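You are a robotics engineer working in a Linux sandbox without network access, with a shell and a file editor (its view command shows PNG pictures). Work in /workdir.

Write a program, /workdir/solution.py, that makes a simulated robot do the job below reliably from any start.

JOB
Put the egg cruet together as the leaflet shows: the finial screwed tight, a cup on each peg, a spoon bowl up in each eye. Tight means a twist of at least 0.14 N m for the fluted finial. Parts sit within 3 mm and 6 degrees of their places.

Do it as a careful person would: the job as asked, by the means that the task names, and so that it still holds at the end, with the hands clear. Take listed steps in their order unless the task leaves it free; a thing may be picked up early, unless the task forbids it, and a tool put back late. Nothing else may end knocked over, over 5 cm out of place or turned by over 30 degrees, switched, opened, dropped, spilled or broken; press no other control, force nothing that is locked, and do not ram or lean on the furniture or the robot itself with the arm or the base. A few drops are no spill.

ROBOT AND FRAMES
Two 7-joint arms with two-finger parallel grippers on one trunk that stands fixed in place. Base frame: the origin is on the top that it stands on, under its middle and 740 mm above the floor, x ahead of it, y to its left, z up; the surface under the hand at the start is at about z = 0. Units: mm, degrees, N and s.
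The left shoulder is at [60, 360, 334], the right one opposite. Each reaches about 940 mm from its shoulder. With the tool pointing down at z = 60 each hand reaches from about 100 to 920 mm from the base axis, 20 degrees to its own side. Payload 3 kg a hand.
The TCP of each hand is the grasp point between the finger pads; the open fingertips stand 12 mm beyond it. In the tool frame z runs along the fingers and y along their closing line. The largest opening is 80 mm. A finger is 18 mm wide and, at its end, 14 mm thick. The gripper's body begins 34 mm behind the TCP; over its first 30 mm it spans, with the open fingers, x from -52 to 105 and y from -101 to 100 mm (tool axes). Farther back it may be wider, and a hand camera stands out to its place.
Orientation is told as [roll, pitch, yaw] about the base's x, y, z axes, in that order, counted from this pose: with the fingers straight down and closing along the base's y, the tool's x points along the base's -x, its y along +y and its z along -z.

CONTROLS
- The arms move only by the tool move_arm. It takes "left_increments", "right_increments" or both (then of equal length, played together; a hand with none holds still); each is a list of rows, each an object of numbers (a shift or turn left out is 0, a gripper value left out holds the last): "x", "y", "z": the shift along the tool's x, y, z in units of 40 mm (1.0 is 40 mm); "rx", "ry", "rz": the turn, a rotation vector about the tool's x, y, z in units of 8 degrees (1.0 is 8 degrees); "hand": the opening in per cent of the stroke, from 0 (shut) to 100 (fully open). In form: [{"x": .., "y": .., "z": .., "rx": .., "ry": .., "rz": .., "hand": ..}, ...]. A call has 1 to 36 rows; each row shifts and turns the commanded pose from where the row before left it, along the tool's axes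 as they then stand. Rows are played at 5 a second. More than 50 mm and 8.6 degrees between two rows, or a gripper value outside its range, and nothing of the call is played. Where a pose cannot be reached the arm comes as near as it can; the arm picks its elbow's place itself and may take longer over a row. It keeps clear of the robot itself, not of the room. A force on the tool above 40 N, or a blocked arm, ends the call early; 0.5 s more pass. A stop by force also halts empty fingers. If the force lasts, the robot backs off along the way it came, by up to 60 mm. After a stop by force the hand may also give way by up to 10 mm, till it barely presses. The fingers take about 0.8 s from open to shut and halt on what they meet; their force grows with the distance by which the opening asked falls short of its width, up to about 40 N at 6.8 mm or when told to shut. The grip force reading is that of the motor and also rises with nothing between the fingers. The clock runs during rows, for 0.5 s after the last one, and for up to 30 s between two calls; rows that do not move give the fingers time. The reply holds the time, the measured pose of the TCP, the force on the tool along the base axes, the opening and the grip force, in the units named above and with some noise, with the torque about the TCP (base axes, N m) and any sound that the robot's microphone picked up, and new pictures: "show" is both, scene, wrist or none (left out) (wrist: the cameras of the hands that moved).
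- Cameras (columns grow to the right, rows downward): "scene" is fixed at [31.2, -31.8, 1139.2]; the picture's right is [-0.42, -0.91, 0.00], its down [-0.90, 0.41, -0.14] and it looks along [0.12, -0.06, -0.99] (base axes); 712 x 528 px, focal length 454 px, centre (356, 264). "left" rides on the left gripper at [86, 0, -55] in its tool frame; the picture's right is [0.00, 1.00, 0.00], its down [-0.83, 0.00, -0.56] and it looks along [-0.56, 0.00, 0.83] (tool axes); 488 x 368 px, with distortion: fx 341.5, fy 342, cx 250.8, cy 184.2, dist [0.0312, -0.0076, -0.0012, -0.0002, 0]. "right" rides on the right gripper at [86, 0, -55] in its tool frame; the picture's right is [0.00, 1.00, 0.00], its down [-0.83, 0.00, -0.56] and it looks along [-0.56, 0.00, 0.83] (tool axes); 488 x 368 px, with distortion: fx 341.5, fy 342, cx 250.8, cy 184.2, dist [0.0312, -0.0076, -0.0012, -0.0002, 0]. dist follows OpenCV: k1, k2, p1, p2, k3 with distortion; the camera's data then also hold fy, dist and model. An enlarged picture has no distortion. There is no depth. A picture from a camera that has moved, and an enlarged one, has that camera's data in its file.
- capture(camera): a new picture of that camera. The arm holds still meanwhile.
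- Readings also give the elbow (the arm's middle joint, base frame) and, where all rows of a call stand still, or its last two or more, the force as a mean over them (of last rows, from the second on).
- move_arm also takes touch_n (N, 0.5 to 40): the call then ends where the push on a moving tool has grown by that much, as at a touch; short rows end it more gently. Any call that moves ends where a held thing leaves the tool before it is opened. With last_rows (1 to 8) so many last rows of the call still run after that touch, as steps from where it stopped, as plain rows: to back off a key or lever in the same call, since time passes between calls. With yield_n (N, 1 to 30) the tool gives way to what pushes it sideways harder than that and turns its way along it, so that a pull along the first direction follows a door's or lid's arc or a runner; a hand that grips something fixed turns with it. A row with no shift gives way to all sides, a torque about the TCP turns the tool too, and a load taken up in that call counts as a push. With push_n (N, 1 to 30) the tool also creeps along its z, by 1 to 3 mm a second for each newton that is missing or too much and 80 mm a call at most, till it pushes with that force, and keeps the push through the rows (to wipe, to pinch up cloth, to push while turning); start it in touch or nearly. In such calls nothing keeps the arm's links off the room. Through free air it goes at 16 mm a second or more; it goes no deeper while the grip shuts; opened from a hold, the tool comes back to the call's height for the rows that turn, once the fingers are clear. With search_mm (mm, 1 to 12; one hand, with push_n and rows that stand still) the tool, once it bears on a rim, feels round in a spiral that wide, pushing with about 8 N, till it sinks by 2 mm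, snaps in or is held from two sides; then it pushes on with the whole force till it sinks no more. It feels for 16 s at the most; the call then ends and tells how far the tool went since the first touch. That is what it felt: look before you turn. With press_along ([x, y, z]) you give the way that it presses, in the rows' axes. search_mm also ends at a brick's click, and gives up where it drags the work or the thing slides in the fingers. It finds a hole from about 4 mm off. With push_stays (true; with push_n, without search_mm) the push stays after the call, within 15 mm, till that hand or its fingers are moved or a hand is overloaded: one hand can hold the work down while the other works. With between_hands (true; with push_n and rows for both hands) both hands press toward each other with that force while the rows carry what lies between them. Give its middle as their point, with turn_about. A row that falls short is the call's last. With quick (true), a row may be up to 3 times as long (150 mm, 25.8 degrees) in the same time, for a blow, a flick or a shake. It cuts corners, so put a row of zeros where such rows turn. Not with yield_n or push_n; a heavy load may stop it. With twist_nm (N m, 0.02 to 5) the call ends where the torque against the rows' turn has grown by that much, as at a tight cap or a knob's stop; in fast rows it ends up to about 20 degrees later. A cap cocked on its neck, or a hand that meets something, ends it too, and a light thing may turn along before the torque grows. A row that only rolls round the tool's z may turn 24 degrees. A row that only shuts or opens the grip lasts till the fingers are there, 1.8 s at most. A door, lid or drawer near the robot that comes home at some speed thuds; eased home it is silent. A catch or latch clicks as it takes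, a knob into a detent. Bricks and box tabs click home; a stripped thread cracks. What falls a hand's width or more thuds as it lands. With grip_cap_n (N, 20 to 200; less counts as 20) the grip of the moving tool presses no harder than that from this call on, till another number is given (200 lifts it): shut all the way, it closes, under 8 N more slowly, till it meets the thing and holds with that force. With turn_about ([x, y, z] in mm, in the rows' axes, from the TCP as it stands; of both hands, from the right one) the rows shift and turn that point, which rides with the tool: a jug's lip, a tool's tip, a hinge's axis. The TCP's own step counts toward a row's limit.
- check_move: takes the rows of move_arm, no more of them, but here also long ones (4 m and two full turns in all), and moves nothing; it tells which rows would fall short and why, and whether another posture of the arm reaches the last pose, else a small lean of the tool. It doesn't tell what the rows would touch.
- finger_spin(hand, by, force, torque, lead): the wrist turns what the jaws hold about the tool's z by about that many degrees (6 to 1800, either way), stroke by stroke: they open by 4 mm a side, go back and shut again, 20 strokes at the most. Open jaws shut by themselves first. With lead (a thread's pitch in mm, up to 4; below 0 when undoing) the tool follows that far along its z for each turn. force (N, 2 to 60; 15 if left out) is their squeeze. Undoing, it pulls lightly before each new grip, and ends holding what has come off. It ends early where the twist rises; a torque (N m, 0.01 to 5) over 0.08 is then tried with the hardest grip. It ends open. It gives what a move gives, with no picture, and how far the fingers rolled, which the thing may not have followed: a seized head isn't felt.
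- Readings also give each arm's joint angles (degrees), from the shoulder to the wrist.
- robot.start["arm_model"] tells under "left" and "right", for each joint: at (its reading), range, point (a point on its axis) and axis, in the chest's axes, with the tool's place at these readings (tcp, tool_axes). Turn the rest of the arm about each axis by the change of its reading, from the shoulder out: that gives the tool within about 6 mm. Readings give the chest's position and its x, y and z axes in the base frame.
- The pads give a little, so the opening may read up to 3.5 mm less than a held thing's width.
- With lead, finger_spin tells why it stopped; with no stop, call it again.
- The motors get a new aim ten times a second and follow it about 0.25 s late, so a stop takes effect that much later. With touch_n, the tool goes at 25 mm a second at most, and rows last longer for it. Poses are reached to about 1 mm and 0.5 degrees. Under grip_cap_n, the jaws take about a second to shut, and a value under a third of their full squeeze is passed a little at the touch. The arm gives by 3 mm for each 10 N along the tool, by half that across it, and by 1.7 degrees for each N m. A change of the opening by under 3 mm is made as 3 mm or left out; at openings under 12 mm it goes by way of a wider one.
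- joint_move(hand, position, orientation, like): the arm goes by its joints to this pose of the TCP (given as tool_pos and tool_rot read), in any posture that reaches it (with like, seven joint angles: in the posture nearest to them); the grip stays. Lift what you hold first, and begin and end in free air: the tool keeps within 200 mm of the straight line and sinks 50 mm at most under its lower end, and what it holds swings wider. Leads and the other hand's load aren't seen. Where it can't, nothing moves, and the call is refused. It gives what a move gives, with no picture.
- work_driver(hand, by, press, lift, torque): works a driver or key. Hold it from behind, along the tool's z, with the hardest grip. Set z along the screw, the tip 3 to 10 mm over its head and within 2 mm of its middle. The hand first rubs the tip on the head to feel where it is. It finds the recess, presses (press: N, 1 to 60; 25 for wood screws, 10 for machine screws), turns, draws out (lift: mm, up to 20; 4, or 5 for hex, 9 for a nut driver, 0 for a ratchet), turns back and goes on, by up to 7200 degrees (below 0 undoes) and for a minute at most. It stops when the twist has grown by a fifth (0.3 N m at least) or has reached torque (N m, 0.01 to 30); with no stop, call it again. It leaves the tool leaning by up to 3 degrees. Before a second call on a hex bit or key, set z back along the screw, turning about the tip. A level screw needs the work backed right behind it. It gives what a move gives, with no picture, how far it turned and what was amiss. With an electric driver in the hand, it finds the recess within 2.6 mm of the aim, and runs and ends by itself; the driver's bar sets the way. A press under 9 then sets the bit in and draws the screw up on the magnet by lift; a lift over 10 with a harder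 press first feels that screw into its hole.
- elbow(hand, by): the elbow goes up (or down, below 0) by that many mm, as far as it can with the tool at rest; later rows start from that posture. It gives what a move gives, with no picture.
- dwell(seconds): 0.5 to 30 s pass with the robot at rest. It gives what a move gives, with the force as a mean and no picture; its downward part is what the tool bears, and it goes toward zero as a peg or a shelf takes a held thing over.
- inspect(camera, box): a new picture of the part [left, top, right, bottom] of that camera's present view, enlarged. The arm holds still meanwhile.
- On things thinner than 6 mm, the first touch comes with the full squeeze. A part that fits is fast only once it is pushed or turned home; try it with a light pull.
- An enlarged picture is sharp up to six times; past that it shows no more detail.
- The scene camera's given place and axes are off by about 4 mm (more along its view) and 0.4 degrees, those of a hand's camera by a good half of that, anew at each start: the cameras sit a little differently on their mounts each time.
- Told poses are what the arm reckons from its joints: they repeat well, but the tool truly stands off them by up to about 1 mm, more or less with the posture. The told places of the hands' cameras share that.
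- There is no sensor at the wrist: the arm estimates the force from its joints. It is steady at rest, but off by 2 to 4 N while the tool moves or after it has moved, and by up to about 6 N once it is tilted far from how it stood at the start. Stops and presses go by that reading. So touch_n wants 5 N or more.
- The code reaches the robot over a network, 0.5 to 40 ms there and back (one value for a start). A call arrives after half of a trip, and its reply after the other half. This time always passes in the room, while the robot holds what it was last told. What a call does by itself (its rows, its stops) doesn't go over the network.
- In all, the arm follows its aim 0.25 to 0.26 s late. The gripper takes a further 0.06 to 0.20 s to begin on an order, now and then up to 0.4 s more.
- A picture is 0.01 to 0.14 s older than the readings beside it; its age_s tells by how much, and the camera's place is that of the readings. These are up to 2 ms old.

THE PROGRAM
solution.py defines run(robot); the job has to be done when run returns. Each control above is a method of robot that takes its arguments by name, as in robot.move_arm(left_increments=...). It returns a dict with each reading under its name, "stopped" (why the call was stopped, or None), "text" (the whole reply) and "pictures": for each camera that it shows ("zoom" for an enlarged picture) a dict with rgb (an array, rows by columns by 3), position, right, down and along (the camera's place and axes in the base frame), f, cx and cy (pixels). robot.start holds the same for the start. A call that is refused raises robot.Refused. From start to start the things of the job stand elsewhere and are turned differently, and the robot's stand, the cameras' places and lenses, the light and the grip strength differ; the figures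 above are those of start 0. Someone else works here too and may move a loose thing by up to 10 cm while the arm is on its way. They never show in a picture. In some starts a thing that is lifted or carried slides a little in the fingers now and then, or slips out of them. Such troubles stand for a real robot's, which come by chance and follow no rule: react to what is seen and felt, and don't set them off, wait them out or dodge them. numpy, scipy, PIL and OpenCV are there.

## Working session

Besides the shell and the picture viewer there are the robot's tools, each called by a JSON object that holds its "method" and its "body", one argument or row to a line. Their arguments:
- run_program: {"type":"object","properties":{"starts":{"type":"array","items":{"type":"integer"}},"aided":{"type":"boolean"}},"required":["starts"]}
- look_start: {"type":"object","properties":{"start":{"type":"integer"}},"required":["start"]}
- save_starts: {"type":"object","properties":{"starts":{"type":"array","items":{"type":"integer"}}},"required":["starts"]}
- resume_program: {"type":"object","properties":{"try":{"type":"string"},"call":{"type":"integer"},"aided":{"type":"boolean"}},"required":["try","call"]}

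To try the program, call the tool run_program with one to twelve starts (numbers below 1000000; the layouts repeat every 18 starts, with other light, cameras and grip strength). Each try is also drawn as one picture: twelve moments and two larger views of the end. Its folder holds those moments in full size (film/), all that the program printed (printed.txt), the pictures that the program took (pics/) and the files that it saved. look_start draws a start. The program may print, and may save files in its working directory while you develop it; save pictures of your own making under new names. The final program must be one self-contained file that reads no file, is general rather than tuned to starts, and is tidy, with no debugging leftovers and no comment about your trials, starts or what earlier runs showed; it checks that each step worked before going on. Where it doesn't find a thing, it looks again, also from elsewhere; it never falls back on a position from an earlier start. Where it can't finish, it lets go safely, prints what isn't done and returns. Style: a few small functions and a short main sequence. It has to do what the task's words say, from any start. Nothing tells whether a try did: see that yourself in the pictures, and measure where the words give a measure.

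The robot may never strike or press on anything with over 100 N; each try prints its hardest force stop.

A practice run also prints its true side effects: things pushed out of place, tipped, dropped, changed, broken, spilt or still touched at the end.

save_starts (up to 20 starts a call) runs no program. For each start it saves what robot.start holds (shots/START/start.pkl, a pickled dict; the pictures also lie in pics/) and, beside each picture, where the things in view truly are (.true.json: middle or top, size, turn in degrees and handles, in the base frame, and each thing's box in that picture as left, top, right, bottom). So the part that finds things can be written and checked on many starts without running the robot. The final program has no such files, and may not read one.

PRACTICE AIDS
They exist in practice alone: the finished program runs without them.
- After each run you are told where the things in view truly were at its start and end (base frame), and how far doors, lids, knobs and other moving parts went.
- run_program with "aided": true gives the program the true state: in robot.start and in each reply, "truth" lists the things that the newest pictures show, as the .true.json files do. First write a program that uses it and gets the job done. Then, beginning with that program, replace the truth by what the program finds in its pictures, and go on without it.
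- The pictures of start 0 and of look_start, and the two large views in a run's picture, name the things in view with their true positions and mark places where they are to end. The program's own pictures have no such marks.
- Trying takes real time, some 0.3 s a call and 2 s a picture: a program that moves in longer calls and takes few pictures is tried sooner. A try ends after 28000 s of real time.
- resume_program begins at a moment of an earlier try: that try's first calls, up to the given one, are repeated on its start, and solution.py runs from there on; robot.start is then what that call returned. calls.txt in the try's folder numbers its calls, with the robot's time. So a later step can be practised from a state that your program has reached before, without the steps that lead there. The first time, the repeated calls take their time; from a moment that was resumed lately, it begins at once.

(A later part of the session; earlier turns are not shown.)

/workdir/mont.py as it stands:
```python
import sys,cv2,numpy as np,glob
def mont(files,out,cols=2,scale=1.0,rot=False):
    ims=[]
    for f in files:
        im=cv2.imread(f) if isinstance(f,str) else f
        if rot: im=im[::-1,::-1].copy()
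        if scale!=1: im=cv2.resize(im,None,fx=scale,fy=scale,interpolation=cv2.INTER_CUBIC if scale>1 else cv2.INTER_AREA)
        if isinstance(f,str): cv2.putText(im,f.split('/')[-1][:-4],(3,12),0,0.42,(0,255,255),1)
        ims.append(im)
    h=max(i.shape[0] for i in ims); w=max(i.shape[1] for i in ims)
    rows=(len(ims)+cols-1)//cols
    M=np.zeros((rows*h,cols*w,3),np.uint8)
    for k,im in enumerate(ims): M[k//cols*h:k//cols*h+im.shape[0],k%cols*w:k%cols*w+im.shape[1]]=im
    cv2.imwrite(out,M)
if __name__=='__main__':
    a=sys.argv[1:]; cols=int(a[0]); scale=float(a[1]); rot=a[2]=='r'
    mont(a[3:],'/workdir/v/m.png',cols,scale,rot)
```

```bash
cd /workdir
grep -v "see_held\|usual\|  sees\|seen_in\|identify\|way_to_socket spoon\|way_to_socket eye" runs/031_start43/log.txt | cut -c1-200 | tail -42
```

```text
[381 786s] choose_plan cup [399. 155.  36.] left cost 0.1 | (400 153 60) yaw -30 tilt 44 -> (422 -83 76) yaw -30 tilt 44 cpu 2
[390 798s] take gap 43.0 cpu 0
[399 811s] lower True dz -0.6 cpu 0
[413 833s] choose_plan cup [490. 314.  19.] left cost 0.8 | (498 335 28) yaw -112 tilt -24 -> (358 -39 76) yaw 59 tilt 60 cpu 2
[422 845s] take gap 43.0 cpu 0
[431 861s] lower True dz -0.7 cpu 0
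[444 882s] choose_plan cup [320. 240.  36.] left cost 0.2 | (321 239 60) yaw -30 tilt 44 -> (422 -158 76) yaw -15 tilt 44 cpu 1
[453 894s] take gap 41.5 cpu 0
[462 909s] lower True dz -0.9 cpu 0
[475 928s] choose_plan cup [276. 101.  36.] left cost 0.2 | (277 99 59) yaw -30 tilt 37 -> (355 -196 76) yaw -60 tilt 37 cpu 2
[484 940s] take gap 42.0 cpu 0
[493 956s] lower True dz -1.1 cpu 0
[510 987s] choose_plan cup [139.  73.  27.] right cost 0.4 | (141 73 51) yaw 15 tilt 45 -> (289 -80 76) yaw 119 tilt 44 cpu 2
[519 999s] take gap 42.2 cpu 0
[528 1013s] lower True dz -2.2 cpu 0
[546 1049s] choose_plan cup [549. 173.  19.] left cost 12.7 | (573 174 28) yaw 21 tilt 52 -> (290 -164 77) yaw 89 tilt -29 cpu 1
[549 1052s]   * move_arm row 1 (left hand): the arm was blocked (hand on something outside);   [568.2, 172.0, 96.4] F [0.5, 1.6, -1.7] gap 59.0
[549 1052s] !! Trying anew: the left hand did not get through: stopped in row 1 (left hand): the arm was blocked (hand on something outside); the commanded pose is now the measured one
[560 1064s] choose_plan cup [550. 172.  18.] left cost 12.0 | (574 173 27) yaw 22 tilt 52 -> (290 -164 77) yaw 89 tilt -30 cpu 1
[563 1068s]   * move_arm row 1 (left hand): the arm was blocked (hand on something outside);   [568.4, 169.8, 97.6] F [-1.0, 0.3, 0.4] gap 59.0
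[563 1068s] !! Trying anew: the left hand did not get through: stopped in row 1 (left hand): the arm was blocked (hand on something outside); the commanded pose is now the measured one
[574 1080s] choose_plan cup [551. 172.  18.] left cost 11.9 | (574 173 27) yaw 22 tilt 52 -> (290 -164 77) yaw 89 tilt -30 cpu 1
[577 1084s]   * move_arm row 1 (left hand): the arm was blocked (hand on something outside);   [568.1, 171.0, 97.6] F [0.1, 1.4, -1.2] gap 59.0
[577 1084s] !! Trying anew: the left hand did not get through: stopped in row 1 (left hand): the arm was blocked (hand on something outside); the commanded pose is now the measured one
[587 1096s]   * move_arm row 8 (left hand): the arm was blocked;   [574.6, 171.6, 89.9] F [0.4, -1.1, -1.8] gap 80.0
[588 1096s] choose_plan cup [551. 172.  18.] left cost 12.0 | (574 173 27) yaw 22 tilt 52 -> (290 -164 77) yaw 89 tilt -30 cpu 1
[591 1099s]   * move_arm row 1 (left hand): the arm was blocked (hand on something outside);   [567.7, 170.2, 97.9] F [1.1, 0.2, -1.0] gap 59.0
[591 1099s] !! Trying anew: the left hand did not get through: stopped in row 1 (left hand): the arm was blocked (hand on something outside); the commanded pose is now the measured one
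[601 1112s]   * move_arm row 8 (left hand): the arm was blocked;   [573.8, 172.1, 89.6] F [-0.1, 0.4, -1.5] gap 80.0
[602 1112s] choose_plan cup [550. 172.  17.] left cost 12.0 | (574 173 27) yaw 22 tilt 52 -> (290 -164 77) yaw 89 tilt -30 cpu 1
[605 1115s]   * move_arm row 1 (left hand): the arm was blocked (hand on something outside);   [569.9, 170.0, 98.3] F [0.1, 1.2, 0.8] gap 59.0
[605 1115s] !! Trying anew: the left hand did not get through: stopped in row 1 (left hand): the arm was blocked (hand on something outside); the commanded pose is now the measured one
[615 1127s]   * move_arm row 8 (left hand): passed its limit at 40 N (the readings are from after the stop);   [574.3, 172.7, 89.0] F [-1.4, 0.5, 0.4] gap 80.0
[616 1127s] choose_plan cup [551. 172.  18.] left cost 11.9 | (574 173 27) yaw 22 tilt 52 -> (290 -164 77) yaw 89 tilt -30 cpu 1
[619 1130s]   * move_arm row 1 (left hand): the arm was blocked (hand on something outside);   [568.5, 171.3, 95.9] F [0.5, 1.4, -0.3] gap 59.0
[619 1130s] !! Trying anew: the left hand did not get through: stopped in row 1 (left hand): the arm was blocked (hand on something outside); the commanded pose is now the measured one
[630 1143s] choose_plan cup [551. 172.  18.] left cost 12.0 | (574 173 27) yaw 22 tilt 52 -> (290 -164 77) yaw 89 tilt -30 cpu 1
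[633 1145s]   * move_arm row 1 (left hand): the arm was blocked (hand on something outside);   [575.4, 172.4, 87.1] F [-0.7, 0.3, -0.9] gap 59.0
[633 1145s] !! Trying anew: the left hand did not get through: stopped in row 1 (left hand): the arm was blocked (hand on something outside); the commanded pose is now the measured one
[643 1157s]   * move_arm row 8 (left hand): the arm was blocked (hand on something outside);   [574.6, 172.7, 91.4] F [0.6, 0.7, 0.9] gap 80.0
[643 1157s] !! Giving up: the left hand did not get through: stopped in row 8 (left hand): the arm was blocked (hand on something outside); the commanded pose is now the measured one. Not done: cup, s
[648 1168s] END real 1399 cpu 141
```

View /workdir/runs/031_start54/film.png

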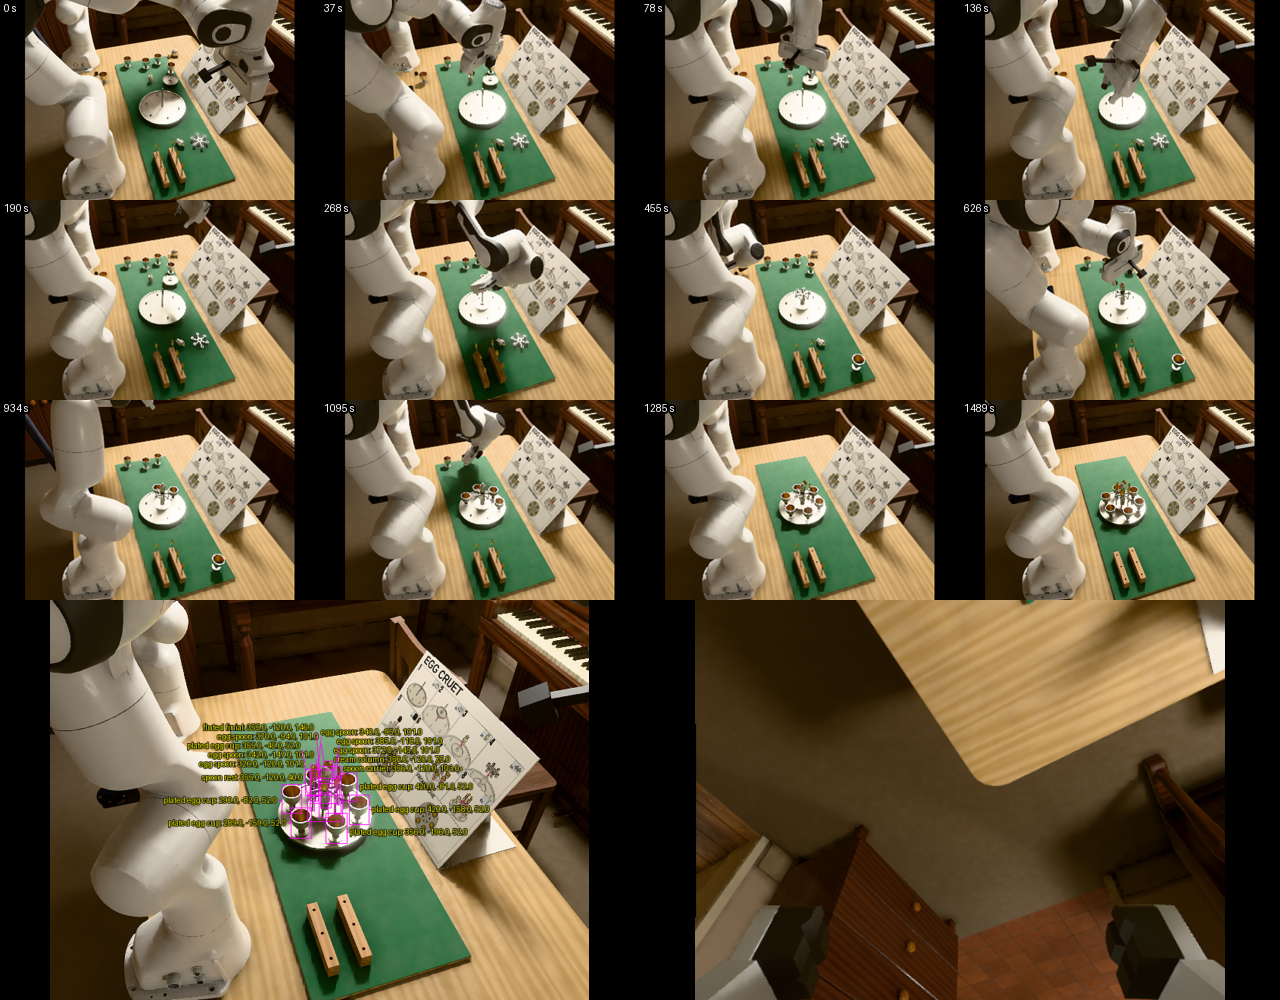

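```bash
cd /workdir && grep -h "leaflet" runs/031_*/log.txt | cut -c1-150; grep -v "see_held\|usual\|  sees\|seen_in\|way_to_socket spoon\|way_to_socket eye" runs/031_start43/log.txt | cut -c1-170 | sed -n 8,62p
```

```text
[44 88s]   find_leaflet leaflet d [-40.5   0.4   0.   -0.    0.1  -0.2] share 0.74 shown 0.48 ev 229 (534.7 -18.9 0.0) ln 0.1
[49 99s]   find_leaflet leaflet d [-40.7  -0.9   0.   -0.    0.3  -0.3] share 0.66 shown 0.48 ev 372 (534.5 -20.2 0.0) ln 0.3
[46 96s]   find_leaflet leaflet d [-40.    0.8  -0.   -0.    0.1  -0.1] share 0.70 shown 0.48 ev 203 (535.2 -119.6 -0.0) ln 0.1
[51 107s]   find_leaflet leaflet d [-40.1  -1.    0.   -0.    0.3  -0.1] share 0.71 shown 0.48 ev 419 (535.1 -121.5 0.0) ln 0.3
[45 95s]   find_leaflet leaflet d [-40.7   5.3  -0.    0.    0.1   1.4] share 0.73 shown 0.47 ev 219 (534.1 -114.3 -0.0) ln 0.1
[50 106s]   find_leaflet leaflet d [-40.3   3.6   0.    0.    0.2   1.3] share 0.69 shown 0.48 ev 402 (534.6 -116.0 0.0) ln 0.2
[44 88s]   find_leaflet leaflet d [-39.6 -10.5  -0.    0.    0.2   0.8] share 0.79 shown 0.49 ev 262 (535.2 -129.9 -0.0) ln 0.2
[49 100s]   find_leaflet leaflet d [-39.1 -11.1   0.    0.    0.4   0.7] share 0.78 shown 0.48 ev 510 (535.7 -130.5 0.0) ln 0.4
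[58 119s] identify [ 337. -323.] -> ('finial', [326.0, -315.1, 21.6], 91) cpu 2
[76 151s] identify [209.  -9.] -> ('cup', [215.0, 11.8, 36.0], 0) cpu 2
[77 151s] identify [357.  59.] -> ('column', [350.1, 53.6, 29.0], 0) cpu 2
[78 151s] identify [116.  -9.] -> ('collar', [120.7, -2.4, 7.0], 0) cpu 2
[79 151s] identify [108.  72.] -> ('cup', [138.7, 72.8, 27.0], 0) cpu 2
[88 170s] identify [321. 247.] -> ('cup', [319.6, 240.3, 36.0], 0) cpu 2
[94 180s] identify [530. 171.] -> ('cup', [550.1, 172.8, 19.4], 82) cpu 2
[95 180s] identify [478. 294.] -> ('cup', [488.9, 315.1, 19.4], 84) cpu 2
[96 180s] identify [452.  36.] -> ('rest', [450.8, 40.0, 24.1], 0) cpu 2
[97 180s] identify [398. 166.] -> ('cup', [399.0, 154.7, 36.0], 0) cpu 2
[106 198s] choose_plan rest [451.  40.  24.] left cost 3.3 | (451 37 45) yaw -75 tilt 51 -> (356 -122 61) yaw -60 tilt 51 cpu 1
[115 210s] take gap 18.5 cpu 0
[123 225s] lower True dz -0.5 cpu 0
[137 243s] choose_plan column [350.  54.  29.] left cost 1.9 | (351 51 32) yaw -45 tilt 51 -> (356 -122 79) yaw -60 tilt 51 cpu 1
[146 256s] take gap 21.5 cpu 0
[155 271s]   * move_arm row 21 (left hand): changed by as much as was asked;   [356.3, -123.2, 78.9] F [-0.5, 0.0, 2.3] gap 21.5
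[155 271s] lower True dz -0.4 cpu 0
[175 307s] choose_plan carrier [ 477. -336.   17.] right cost 0.8 | (477 -338 25) yaw -87 tilt 44 -> (357 -119 111) yaw 29 tilt 44 cpu 0
[184 319s] take gap 70.8 cpu 0
[193 333s]   * move_arm row 13 (right hand): changed by as much as was asked;   [357.4, -119.1, 111.3] F [-0.1, 0.1, 2.1] gap 70.8
[193 333s] lower True dz -1.0 cpu 0
[202 345s] choose_plan none cpu 2
[202 345s] choose_plan none cpu 3
[211 396s] choose_plan cup [215.  12.  36.] left cost 0.1 | (216 9 60) yaw -60 tilt 44 -> (276 98 60) yaw -59 tilt 45 cpu 0
[220 408s] take gap 42.8 cpu 0
[230 419s] make_room done cpu 38
[238 432s] choose_plan collar [121.  -2.   7.] left cost 5.0 | (121 -4 16) yaw -59 tilt 44 -> (356 -121 127) yaw -60 tilt 44 cpu 2
[246 443s] take gap 18.0 cpu 0
[254 456s] lower True dz -0.3 cpu 0
[271 493s]   * move_arm row 6 (right hand): passed its limit at 44 N (the readings are from after the stop);   [333.7, -312.8, 114.3] F [0.8, -0.5, 2.0] gap 80.0
[271 493s] !! Trying anew: the right hand did not get through: stopped in row 6 (right hand): the force on the tool passed its limit at 44 N (the readings are from after 
[281 504s]   * move_arm row 5 (right hand): passed its limit at 43 N (the readings are from after the stop);   [328.7, -313.0, 124.7] F [-1.2, -1.0, 2.1] gap 80.0
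[281 504s] !! Trying anew: the right hand did not get through: stopped in row 5 (right hand): the force on the tool passed its limit at 43 N (the readings are from after 
[290 515s]   * move_arm row 6 (right hand): passed its limit at 52 N (the readings are from after the stop);   [332.6, -312.8, 118.1] F [0.3, -0.4, 1.9] gap 80.0
[290 515s] !! Trying anew: the right hand did not get through: stopped in row 6 (right hand): the force on the tool passed its limit at 52 N (the readings are from after 
[299 526s]   * move_arm row 6 (right hand): passed its limit at 57 N (the readings are from after the stop);   [336.4, -312.7, 97.8] F [0.4, 0.8, 2.0] gap 79.8
[299 526s] !! Trying anew: the right hand did not get through: stopped in row 6 (right hand): the force on the tool passed its limit at 57 N (the readings are from after 
[309 538s] choose_plan finial [ 325. -312.   22.] right cost 8.2 | (328 -312 28) yaw -9 tilt 52 -> (361 -116 155) yaw -150 tilt -38 cpu 1
[318 550s] take gap 25.0 cpu 0
[327 565s]   * move_arm row 4 (right hand): changed by as much as was asked;   [362.8, -115.5, 153.3] F [0.2, -0.8, 1.3] gap 24.8
[327 565s] lower True dz 1.0 cpu 0
[358 746s]   * finger_spin the twist at the wrist rose to the torque asked for  [355.0, -120.0, 145.8] F [0.1, 0.4, 0.6] gap 40.5
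[365 755s]   finial_gap finial d [-0.1 -0.3 -2.3  0.  -0.  -5.3] share 0.59 shown 1.00 ev 108 (355.1 -119.8 126.7) ln 0.0
[365 755s]   finial_gap carrier d [-0.5  0.2 -0.2 -0.  -0.  -0.2] share 0.57 shown 0.74 ev 152 (354.7 -119.9 95.3) ln 0.0
[365 755s] finial_gap 1.2 cpu 1
[365 755s] tighten done cpu 1
[381 786s] choose_plan cup [399. 155.  36.] left cost 0.1 | (400 153 60) yaw -30 tilt 44 -> (422 -83 76) yaw -30 tilt 44 cpu 2
[390 798s] take gap 43.0 cpu 0
[399 811s] lower True dz -0.6 cpu 0
[413 833s] choose_plan cup [490. 314.  19.] left cost 0.8 | (498 335 28) yaw -112 tilt -24 -> (358 -39 76) yaw 59 tilt 60 cpu 2
[422 845s] take gap 43.0 cpu 0
[431 861s] lower True dz -0.7 cpu 0
[444 882s] choose_plan cup [320. 240.  36.] left cost 0.2 | (321 239 60) yaw -30 tilt 44 -> (422 -158 76) yaw -15 tilt 44 cpu 1
[453 894s] take gap 41.5 cpu 0
[462 909s] lower True dz -0.9 cpu 0
```

View /workdir/runs/031_start43/film.png

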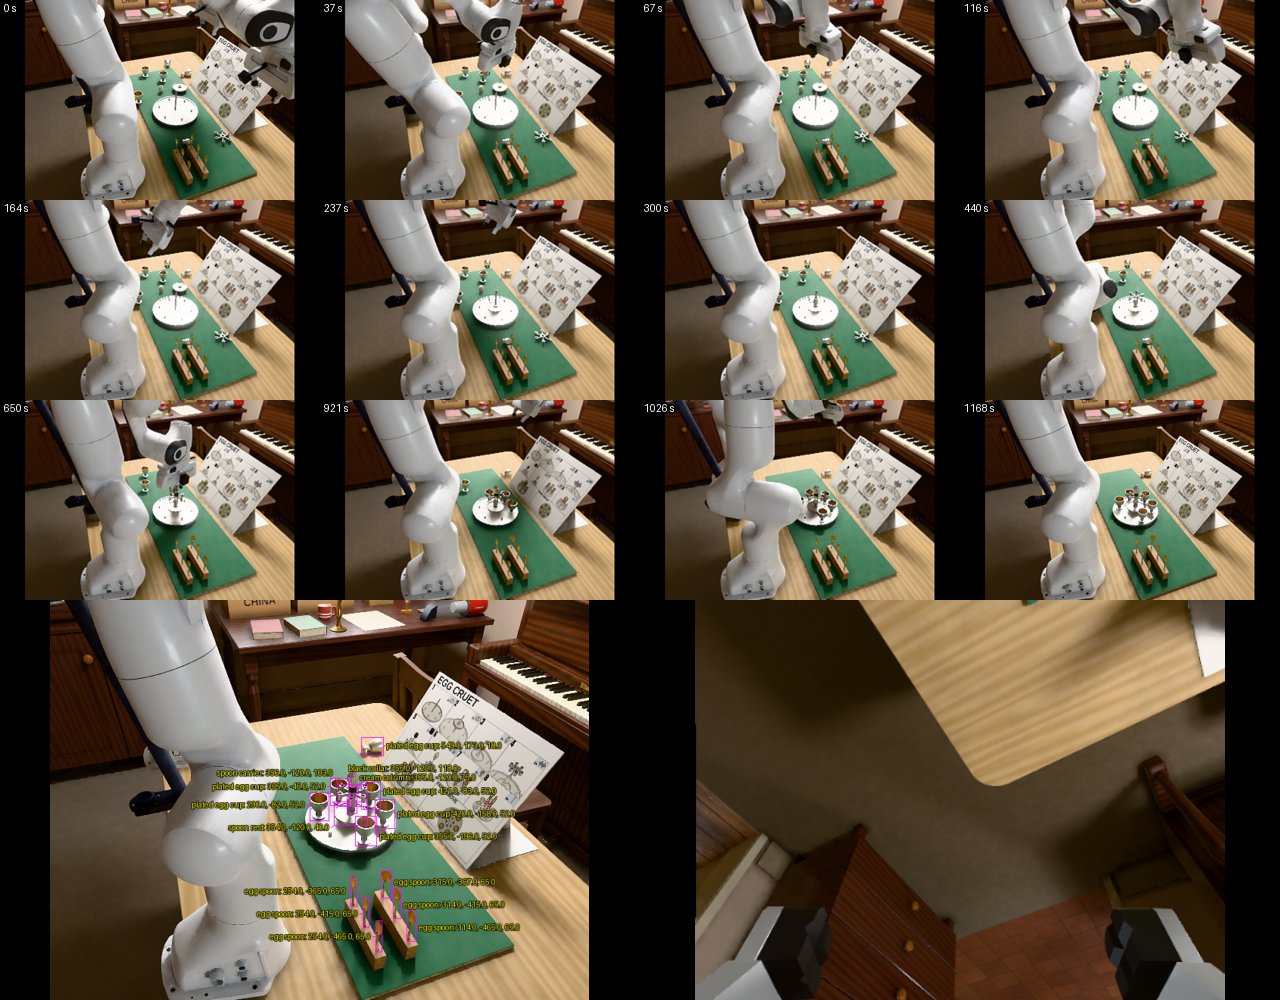

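```bash
cd /workdir && grep -v "see_held\|usual\|seen_in\|way_to_socket spoon\|way_to_socket eye\|take gap\|lower True\|changed by" runs/031_start41/log.txt | cut -c1-170 | sed -n 8,58p; ls runs/031_start41/*.png | tail -5; ls runs/031_start41/pics | tail -4
```

```text
[56 111s] identify [ 492. -132.] -> ('finial', [498.9, -114.7, 21.6], 89) cpu 2
[66 134s] identify [156. 227.] -> ('collar', [156.5, 236.3, 7.0], 0) cpu 2
[67 134s] identify [299. 187.] -> ('cup', [285.1, 185.3, 36.0], 0) cpu 2
[74 148s] identify [271. 365.] -> ('cup', [269.8, 359.0, 36.0], 0) cpu 2
[75 148s] identify [388. 287.] -> ('cup', [400.6, 278.2, 36.0], 0) cpu 2
[76 148s] identify [341. 292.] -> ('cup', [334.6, 290.6, 36.0], 0) cpu 2
[77 148s] identify [390. 361.] -> ('cup', [402.8, 353.3, 36.0], 0) cpu 2
[92 173s] identify [493.  49.] -> ('column', [489.0, 54.3, 29.0], 0) cpu 2
[93 173s] identify [526. 216.] -> ('cup', [550.1, 220.8, 19.4], 82) cpu 2
[94 173s] identify [451. 140.] -> ('rest', [451.3, 139.1, 24.1], 0) cpu 2
[105 191s] choose_plan rest [451. 139.  24.] left cost 3.3 | (451 136 45) yaw -90 tilt 52 -> (356 -21 61) yaw -59 tilt 52 cpu 1
[106 191s]   sees rest d [-0.7  1.4 -0.1 -0.   0.   0. ] share 0.76 shown 0.78 ev 156 (450.6 140.5 9.0) ln 0.0
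[133 235s]   sees finial d [-0.8  3.2  0.  -0.  -0.2  0.3] share 0.41 shown 1.00 ev 28 (509.1 -100.4 21.3) ln 88.6
[143 254s] choose_plan column [489.  54.  29.] right cost 1.7 | (487 55 32) yaw 134 tilt 51 -> (355 -17 79) yaw 75 tilt 52 cpu 1
[144 254s]   sees column d [-1.3  0.8  0.   0.   0.  -0. ] share 0.87 shown 1.00 ev 91 (487.6 55.1 9.0) ln 0.0
[169 291s]   sees finial d [-1.  -1.5  0.   0.   0.6 -0.2] share 0.41 shown 1.00 ev 25 (508.4 -98.8 21.5) ln 89.2
[173 298s] choose_plan carrier [ 429. -237.   17.] right cost 0.6 | (428 -235 25) yaw 87 tilt 45 -> (357 -18 111) yaw 30 tilt 45 cpu 0
[174 298s]   sees carrier d [ 0.1  1.   0.  -0.   0.   0.4] share 0.67 shown 0.90 ev 288 (428.6 -236.3 9.1) ln 0.0
[211 359s] choose_plan collar [154. 238.   7.] left cost 3.9 | (153 236 16) yaw -89 tilt 44 -> (356 -21 127) yaw -59 tilt 45 cpu 2
[212 359s]   sees collar d [ 1.8 -0.4  0.   0.   0.  -0. ] share 0.84 shown 1.00 ev 81 (155.4 237.9 0.0) ln 0.0
[237 399s]   sees finial d [-1.2  2.4  0.1 -0.  -1.8 -0.2] share 0.43 shown 1.00 ev 38 (511.1 -99.0 21.0) ln 87.4
[241 406s] choose_plan finial [ 501. -116.   22.] left cost 8.4 | (499 -118 29) yaw -140 tilt 27 -> (361 -23 155) yaw 150 tilt -60 cpu 1
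[242 406s]   sees finial d [ 6.3 -1.4  0.  -0.  -0.2  7.6] share 0.05 shown 1.00 ev -129 (504.3 -102.6 20.9) ln 87.2
[242 406s] drop [('finial', [501.0, -116.0, 22.0])] cpu 0
[242 406s] !! Trying anew: the finial is not where it was seen
[249 414s] identify [ 443. -176.] -> ('finial', [444.9, -155.7, 21.6], 88) cpu 2
[263 444s] choose_plan finial [ 445. -156.   22.] right cost 0.6 | (444 -153 28) yaw 93 tilt 27 -> (361 -16 155) yaw -149 tilt -60 cpu 0
[264 444s]   sees finial d [-0.4  1.7  0.3  0.   1.2  1. ] share 0.46 shown 1.00 ev 45 (444.7 -176.1 21.5) ln 88.9
[310 646s]   * finger_spin the twist at the wrist rose to the torque asked for  [355.1, -19.3, 147.6] F [1.9, -0.9, 0.7] gap 39.9
[317 655s]   finial_gap finial d [-0.2 -0.2 -2.2  0.  -0.1 12.7] share 0.50 shown 1.00 ev 66 (355.3 -19.5 126.8) ln 0.1
[317 655s]   finial_gap carrier d [-0.3  0.2 -0.2  0.  -0.  -0. ] share 0.53 shown 0.74 ev 123 (354.9 -19.5 95.3) ln 0.0
[317 655s] finial_gap 1.3 cpu 1
[317 655s] tighten done cpu 1
[331 682s] choose_plan cup [401. 278.  36.] left cost 0.2 | (402 277 60) yaw -15 tilt 44 -> (356 -96 76) yaw -59 tilt 45 cpu 1
[332 682s]   sees cup d [ 0.1  2.2  0.  -0.   0.  -0. ] share 0.86 shown 1.00 ev 165 (400.7 280.4 9.0) ln 0.0
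[360 724s] choose_plan cup [403. 353.  36.] left cost 0.1 | (404 353 60) yaw 14 tilt 44 -> (421 -58 76) yaw -44 tilt 45 cpu 1
[361 724s]   sees cup d [ 0.1  2.  -0.  -0.   0.   0. ] share 0.84 shown 1.00 ev 161 (402.8 355.3 9.0) ln 0.0
[390 767s] choose_plan cup [332. 293.  36.] left cost 0.2 | (334 292 60) yaw -15 tilt 44 -> (422 17 76) yaw 0 tilt 45 cpu 1
[391 767s]   sees cup d [ 2.1 -0.8 -0.  -0.   0.   0. ] share 0.82 shown 1.00 ev 153 (334.5 292.2 9.0) ln 0.0
[424 819s] choose_plan cup [285. 185.  36.] right cost 0.2 | (286 186 60) yaw 29 tilt 45 -> (356 57 76) yaw 60 tilt 45 cpu 1
[425 819s]   sees cup d [-2.2  1.7  0.  -0.   0.   0. ] share 0.89 shown 1.00 ev 176 (282.9 187.0 9.0) ln 0.0
[456 872s] choose_plan cup [270. 359.  36.] right cost 0.5 | (271 358 60) yaw -15 tilt 44 -> (289 19 76) yaw 120 tilt 45 cpu 1
[457 872s]   sees cup d [-2.3  1.6 -0.   0.   0.   0. ] share 0.83 shown 1.00 ev 157 (267.5 360.6 9.0) ln 0.0
[483 910s] choose_plan none cpu 1
[483 910s] choose_plan none cpu 1
[483 910s] !! Trying anew: there is no way to take the cup
[490 945s] choose_plan none cpu 1
[490 945s] choose_plan none cpu 1
[490 945s] !! Trying anew: there is no way to take the cup
[497 980s] choose_plan none cpu 1
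[497 980s] choose_plan none cpu 1
runs/031_start41/o438_see_held_cup.png
runs/031_start41/o446_seen_in_seat_cup.png
runs/031_start41/o457_sees_cup.png
runs/031_start41/o470_see_held_cup.png
runs/031_start41/o478_seen_in_seat_cup.png
582_right.json
582_right.png
583_zoom.json
583_zoom.png
```

```bash
cd /workdir && rm -f v/m.png; ls runs/031_start41/pics | grep -v zoom | tail -3; python3 mont.py 2 1.3 r runs/031_start41/pics/582_right.png $(ls runs/031_start43/pics/*left.png | tail -1) $(ls runs/031_start43/o*sees_cup.png | tail -1) runs/031_start41/pics/583_zoom.png; tail -3 runs/031_start43/log.txt | cut -c1-100; grep "sees cup" runs/031_start43/log.txt | tail -2
```

```text
574_right.png
582_right.json
582_right.png
[643 1157s]   * move_arm row 8 (left hand): the arm was blocked (hand on something outside);   [574.
[643 1157s] !! Giving up: the left hand did not get through: stopped in row 8 (left hand): the arm w
[648 1168s] END real 1399 cpu 141
[617 1127s]   sees cup d [-0.3  0.7  0.1 -0.  -0.6  0.1] share 0.73 shown 1.00 ev 166 (523.7 172.0 14.0) ln 82.0
[631 1143s]   sees cup d [-0.2  0.7  0.1 -0.  -0.7  0.1] share 0.74 shown 1.00 ev 171 (523.6 172.0 14.1) ln 82.1
```

View /workdir/v/m.png

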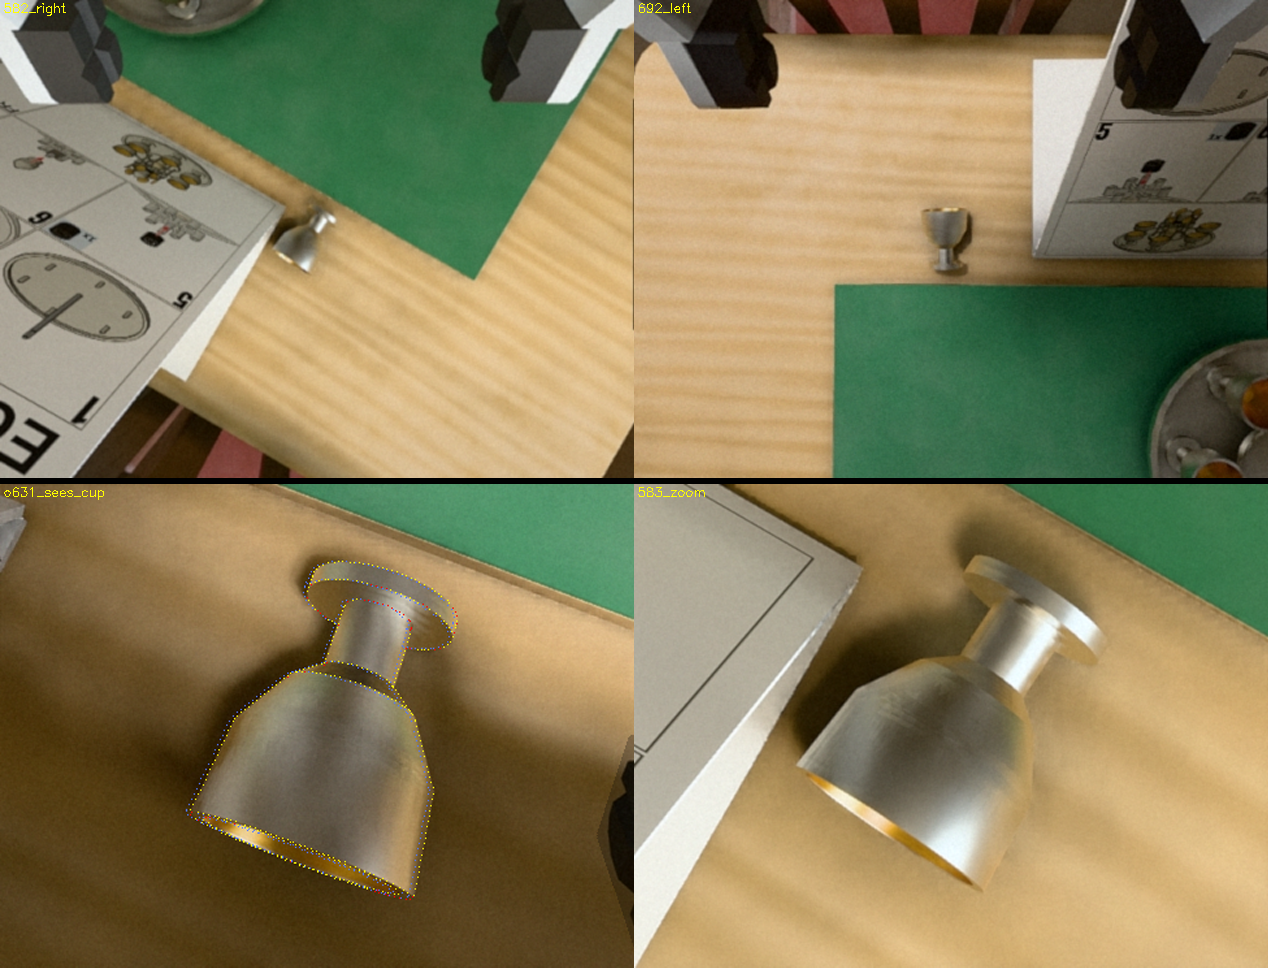

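```bash
cd /workdir && for s in 54 57; do echo == $s; awk '/choose_plan spoon/{f=1} f' runs/031_start$s/log.txt | grep -v "usual\|way_to_socket eye" | sed 's/ cpu [0-9]*//; s/d \[[^]]*\] //' | cut -c1-125 | awk '{ if ($3=="see_held") printf "h%s/%s ", $6,$8; else if ($3=="way_to_socket") printf "w%s%s%s ", $4,$5,$6; else if ($3=="take") printf "gap%s ",$5; else if ($3=="sees") printf "sees%s ",$6; else if ($3=="seen_in_seat") printf "seat%s/%s ",$6,$8; else printf "\n%s\n   ", $0}'; echo; done; grep -h "refused\|\*\|!!" runs/031_start5[47]/log.txt | grep -v "changed by" | cut -c1-150
```

```text
== 54

[572 1171s] choose_plan spoon [ 315. -415.   64.] left cost 1.7 | (315 -413 113) yaw 90 tilt 29 -> (370 -95 178) yaw -29 tilt
   sees0.85 gap3.3 h0.61/0.44 h0.68/0.45 w[2.23-0.27] h0.65/0.46 w[-0.410.64] h0.67/0.47 w[0.08-0.54] h0.71/0.42 w[-1.230.54] seat0.77/1.00 
[607 1230s] choose_plan spoon [ 315. -365.   64.] left cost 1.1 | (315 -363 113) yaw 90 tilt 29 -> (383 -121 178) yaw -89 til
   sees0.84 gap3.3 h0.52/0.38 h0.50/0.40 w[-0.33.3] h0.56/0.37 w[-0.45-1.88] h0.55/0.39 w[-0.581.83] h0.58/0.36 w[0.31-2.1 h0.50/0.38 w[0.660.41] h0.60/0.35 w[0.730.83] seat0.81/1.00 
[649 1294s] choose_plan spoon [ 315. -465.   64.] right cost 0.9 | (317 -465 109) yaw 0 tilt 45 -> (340 -96 173) yaw -59 tilt
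   sees0.79 gap18.0 h0.72/0.83 h0.74/0.84 w[0.55-1. h0.71/0.84 w[-0.781.71] h0.75/0.84 w[0.59-0.93] h0.75/0.84 w[0.61-0.9 h0.76/0.83 w[0.170.42] seat0.84/1.00 
[684 1342s] choose_plan spoon [ 255. -466.   64.] right cost 1.4 | (257 -465 109) yaw 0 tilt 45 -> (368 -144 173) yaw 120 til
   sees0.77 gap18.0 h0.80/0.82 h0.80/0.82 w[0.441.84] h0.81/0.84 w[0.07-1.61] h0.81/0.83 w[0.29-0.68] h0.87/0.82 w[0.32-0.63] seat0.84/1.00 
[717 1389s] choose_plan spoon [ 255. -366.   64.] right cost 1.7 | (256 -365 109) yaw 0 tilt 45 -> (326 -120 173) yaw 0 tilt 
   sees0.79 gap18.0 h0.74/0.82 h0.77/0.81 w[1.05-0.49] h0.75/0.81 w[0.93-0.37] h0.74/0.81 w[-2.22-0.53] h0.78/0.82 w[1.260.01] h0.76/0.83 w[1.21-0.06] h0.78/0.82 w[-0.090.37] seat0.86/1.00 
[754 1438s] choose_plan spoon [ 255. -416.   64.] right cost 1.5 | (257 -415 108) yaw 0 tilt 52 -> (341 -144 173) yaw 60 tilt
   sees0.88 gap18.0 h0.75/0.83 h0.84/0.79 w[0.48-1.99] h0.76/0.80 w[1.640.16] h0.82/0.80 w[-1.16-0.67] h0.78/0.80 w[1.680.19] h0.82/0.79 w[-1.320.26] h0.81/0.80 w[-0.68-0.25] seat0.78/1.00 
[790 1489s] END real 1725
   
== 57

[524 972s] choose_plan spoon [ 314. -364.   64.] left cost 1.1 | (314 -362 113) yaw 90 tilt 29 -> (370 -94 178) yaw -29 tilt 
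   sees0.81 gap3.2 h0.65/0.40 h0.62/0.43 w[-0.880.33] h0.65/0.43 w[-0.29-0.02] h0.79/0.40 w[-0.730.27] seat0.87/1.00 
[557 1024s] choose_plan spoon [ 314. -414.   64.] left cost 1.3 | (314 -412 113) yaw 90 tilt 29 -> (383 -120 178) yaw -89 til
   sees0.84 gap3.2 h0.58/0.43 h0.49/0.46 w[0.241.02] h0.51/0.46 w[-0.310.14] h0.64/0.43 w[0.071.17] seat0.86/1.00 
[591 1078s] choose_plan spoon [ 314. -464.   64.] right cost 0.9 | (315 -464 109) yaw 0 tilt 45 -> (340 -95 173) yaw -59 tilt
   sees0.73 gap18.0 h0.69/0.82 h0.72/0.84 w[-1.24-0.21] h0.70/0.82 w[-0.11-0.81] h0.70/0.84 w[0.121.43] h0.73/0.83 w[0.12-0.84] h0.75/0.84 w[-0.50.61] seat0.82/1.00 
[624 1122s] choose_plan spoon [ 254. -364.   64.] right cost 1.8 | (256 -364 108) yaw 0 tilt 52 -> (368 -143 173) yaw 120 til
   sees0.87 gap18.0 h0.84/0.79 h0.86/0.79 w[1.67-0.55] h0.84/0.78 w[-0.40.53] h0.85/0.78 w[-0.73-0.54] seat0.90/1.00 
[651 1161s] choose_plan spoon [ 254. -414.   64.] right cost 1.5 | (256 -414 108) yaw 0 tilt 52 -> (327 -119 173) yaw 0 tilt 
   sees0.81 gap18.0 h0.81/0.79 h0.81/0.77 w[-0.82-2.05] h0.85/0.78 w[-0.09-0.43] h0.80/0.78 w[-0.14-0.23] seat0.77/1.00 
[682 1205s] choose_plan spoon [ 254. -464.   64.] right cost 1.2 | (255 -464 109) yaw 0 tilt 45 -> (340 -143 173) yaw 60 tilt
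   sees0.72 gap18.0 h0.69/0.81 h0.72/0.85 w[-0.55-2.36] h0.73/0.84 w[-0.53-0.08] h0.76/0.81 w[-0.390.11] seat0.82/1.00 
[711 1247s] END real 1488
   
[354 793s]   * finger_spin the twist at the wrist rose to the torque asked for  [355.1, -119.7, 145.8] F [-0.2, -1.6, -0.5] gap 40.2
[312 646s]   * finger_spin the twist at the wrist rose to the torque asked for  [355.0, -120.2, 146.5] F [-0.8, -0.6, -0.5] gap 40.0
```

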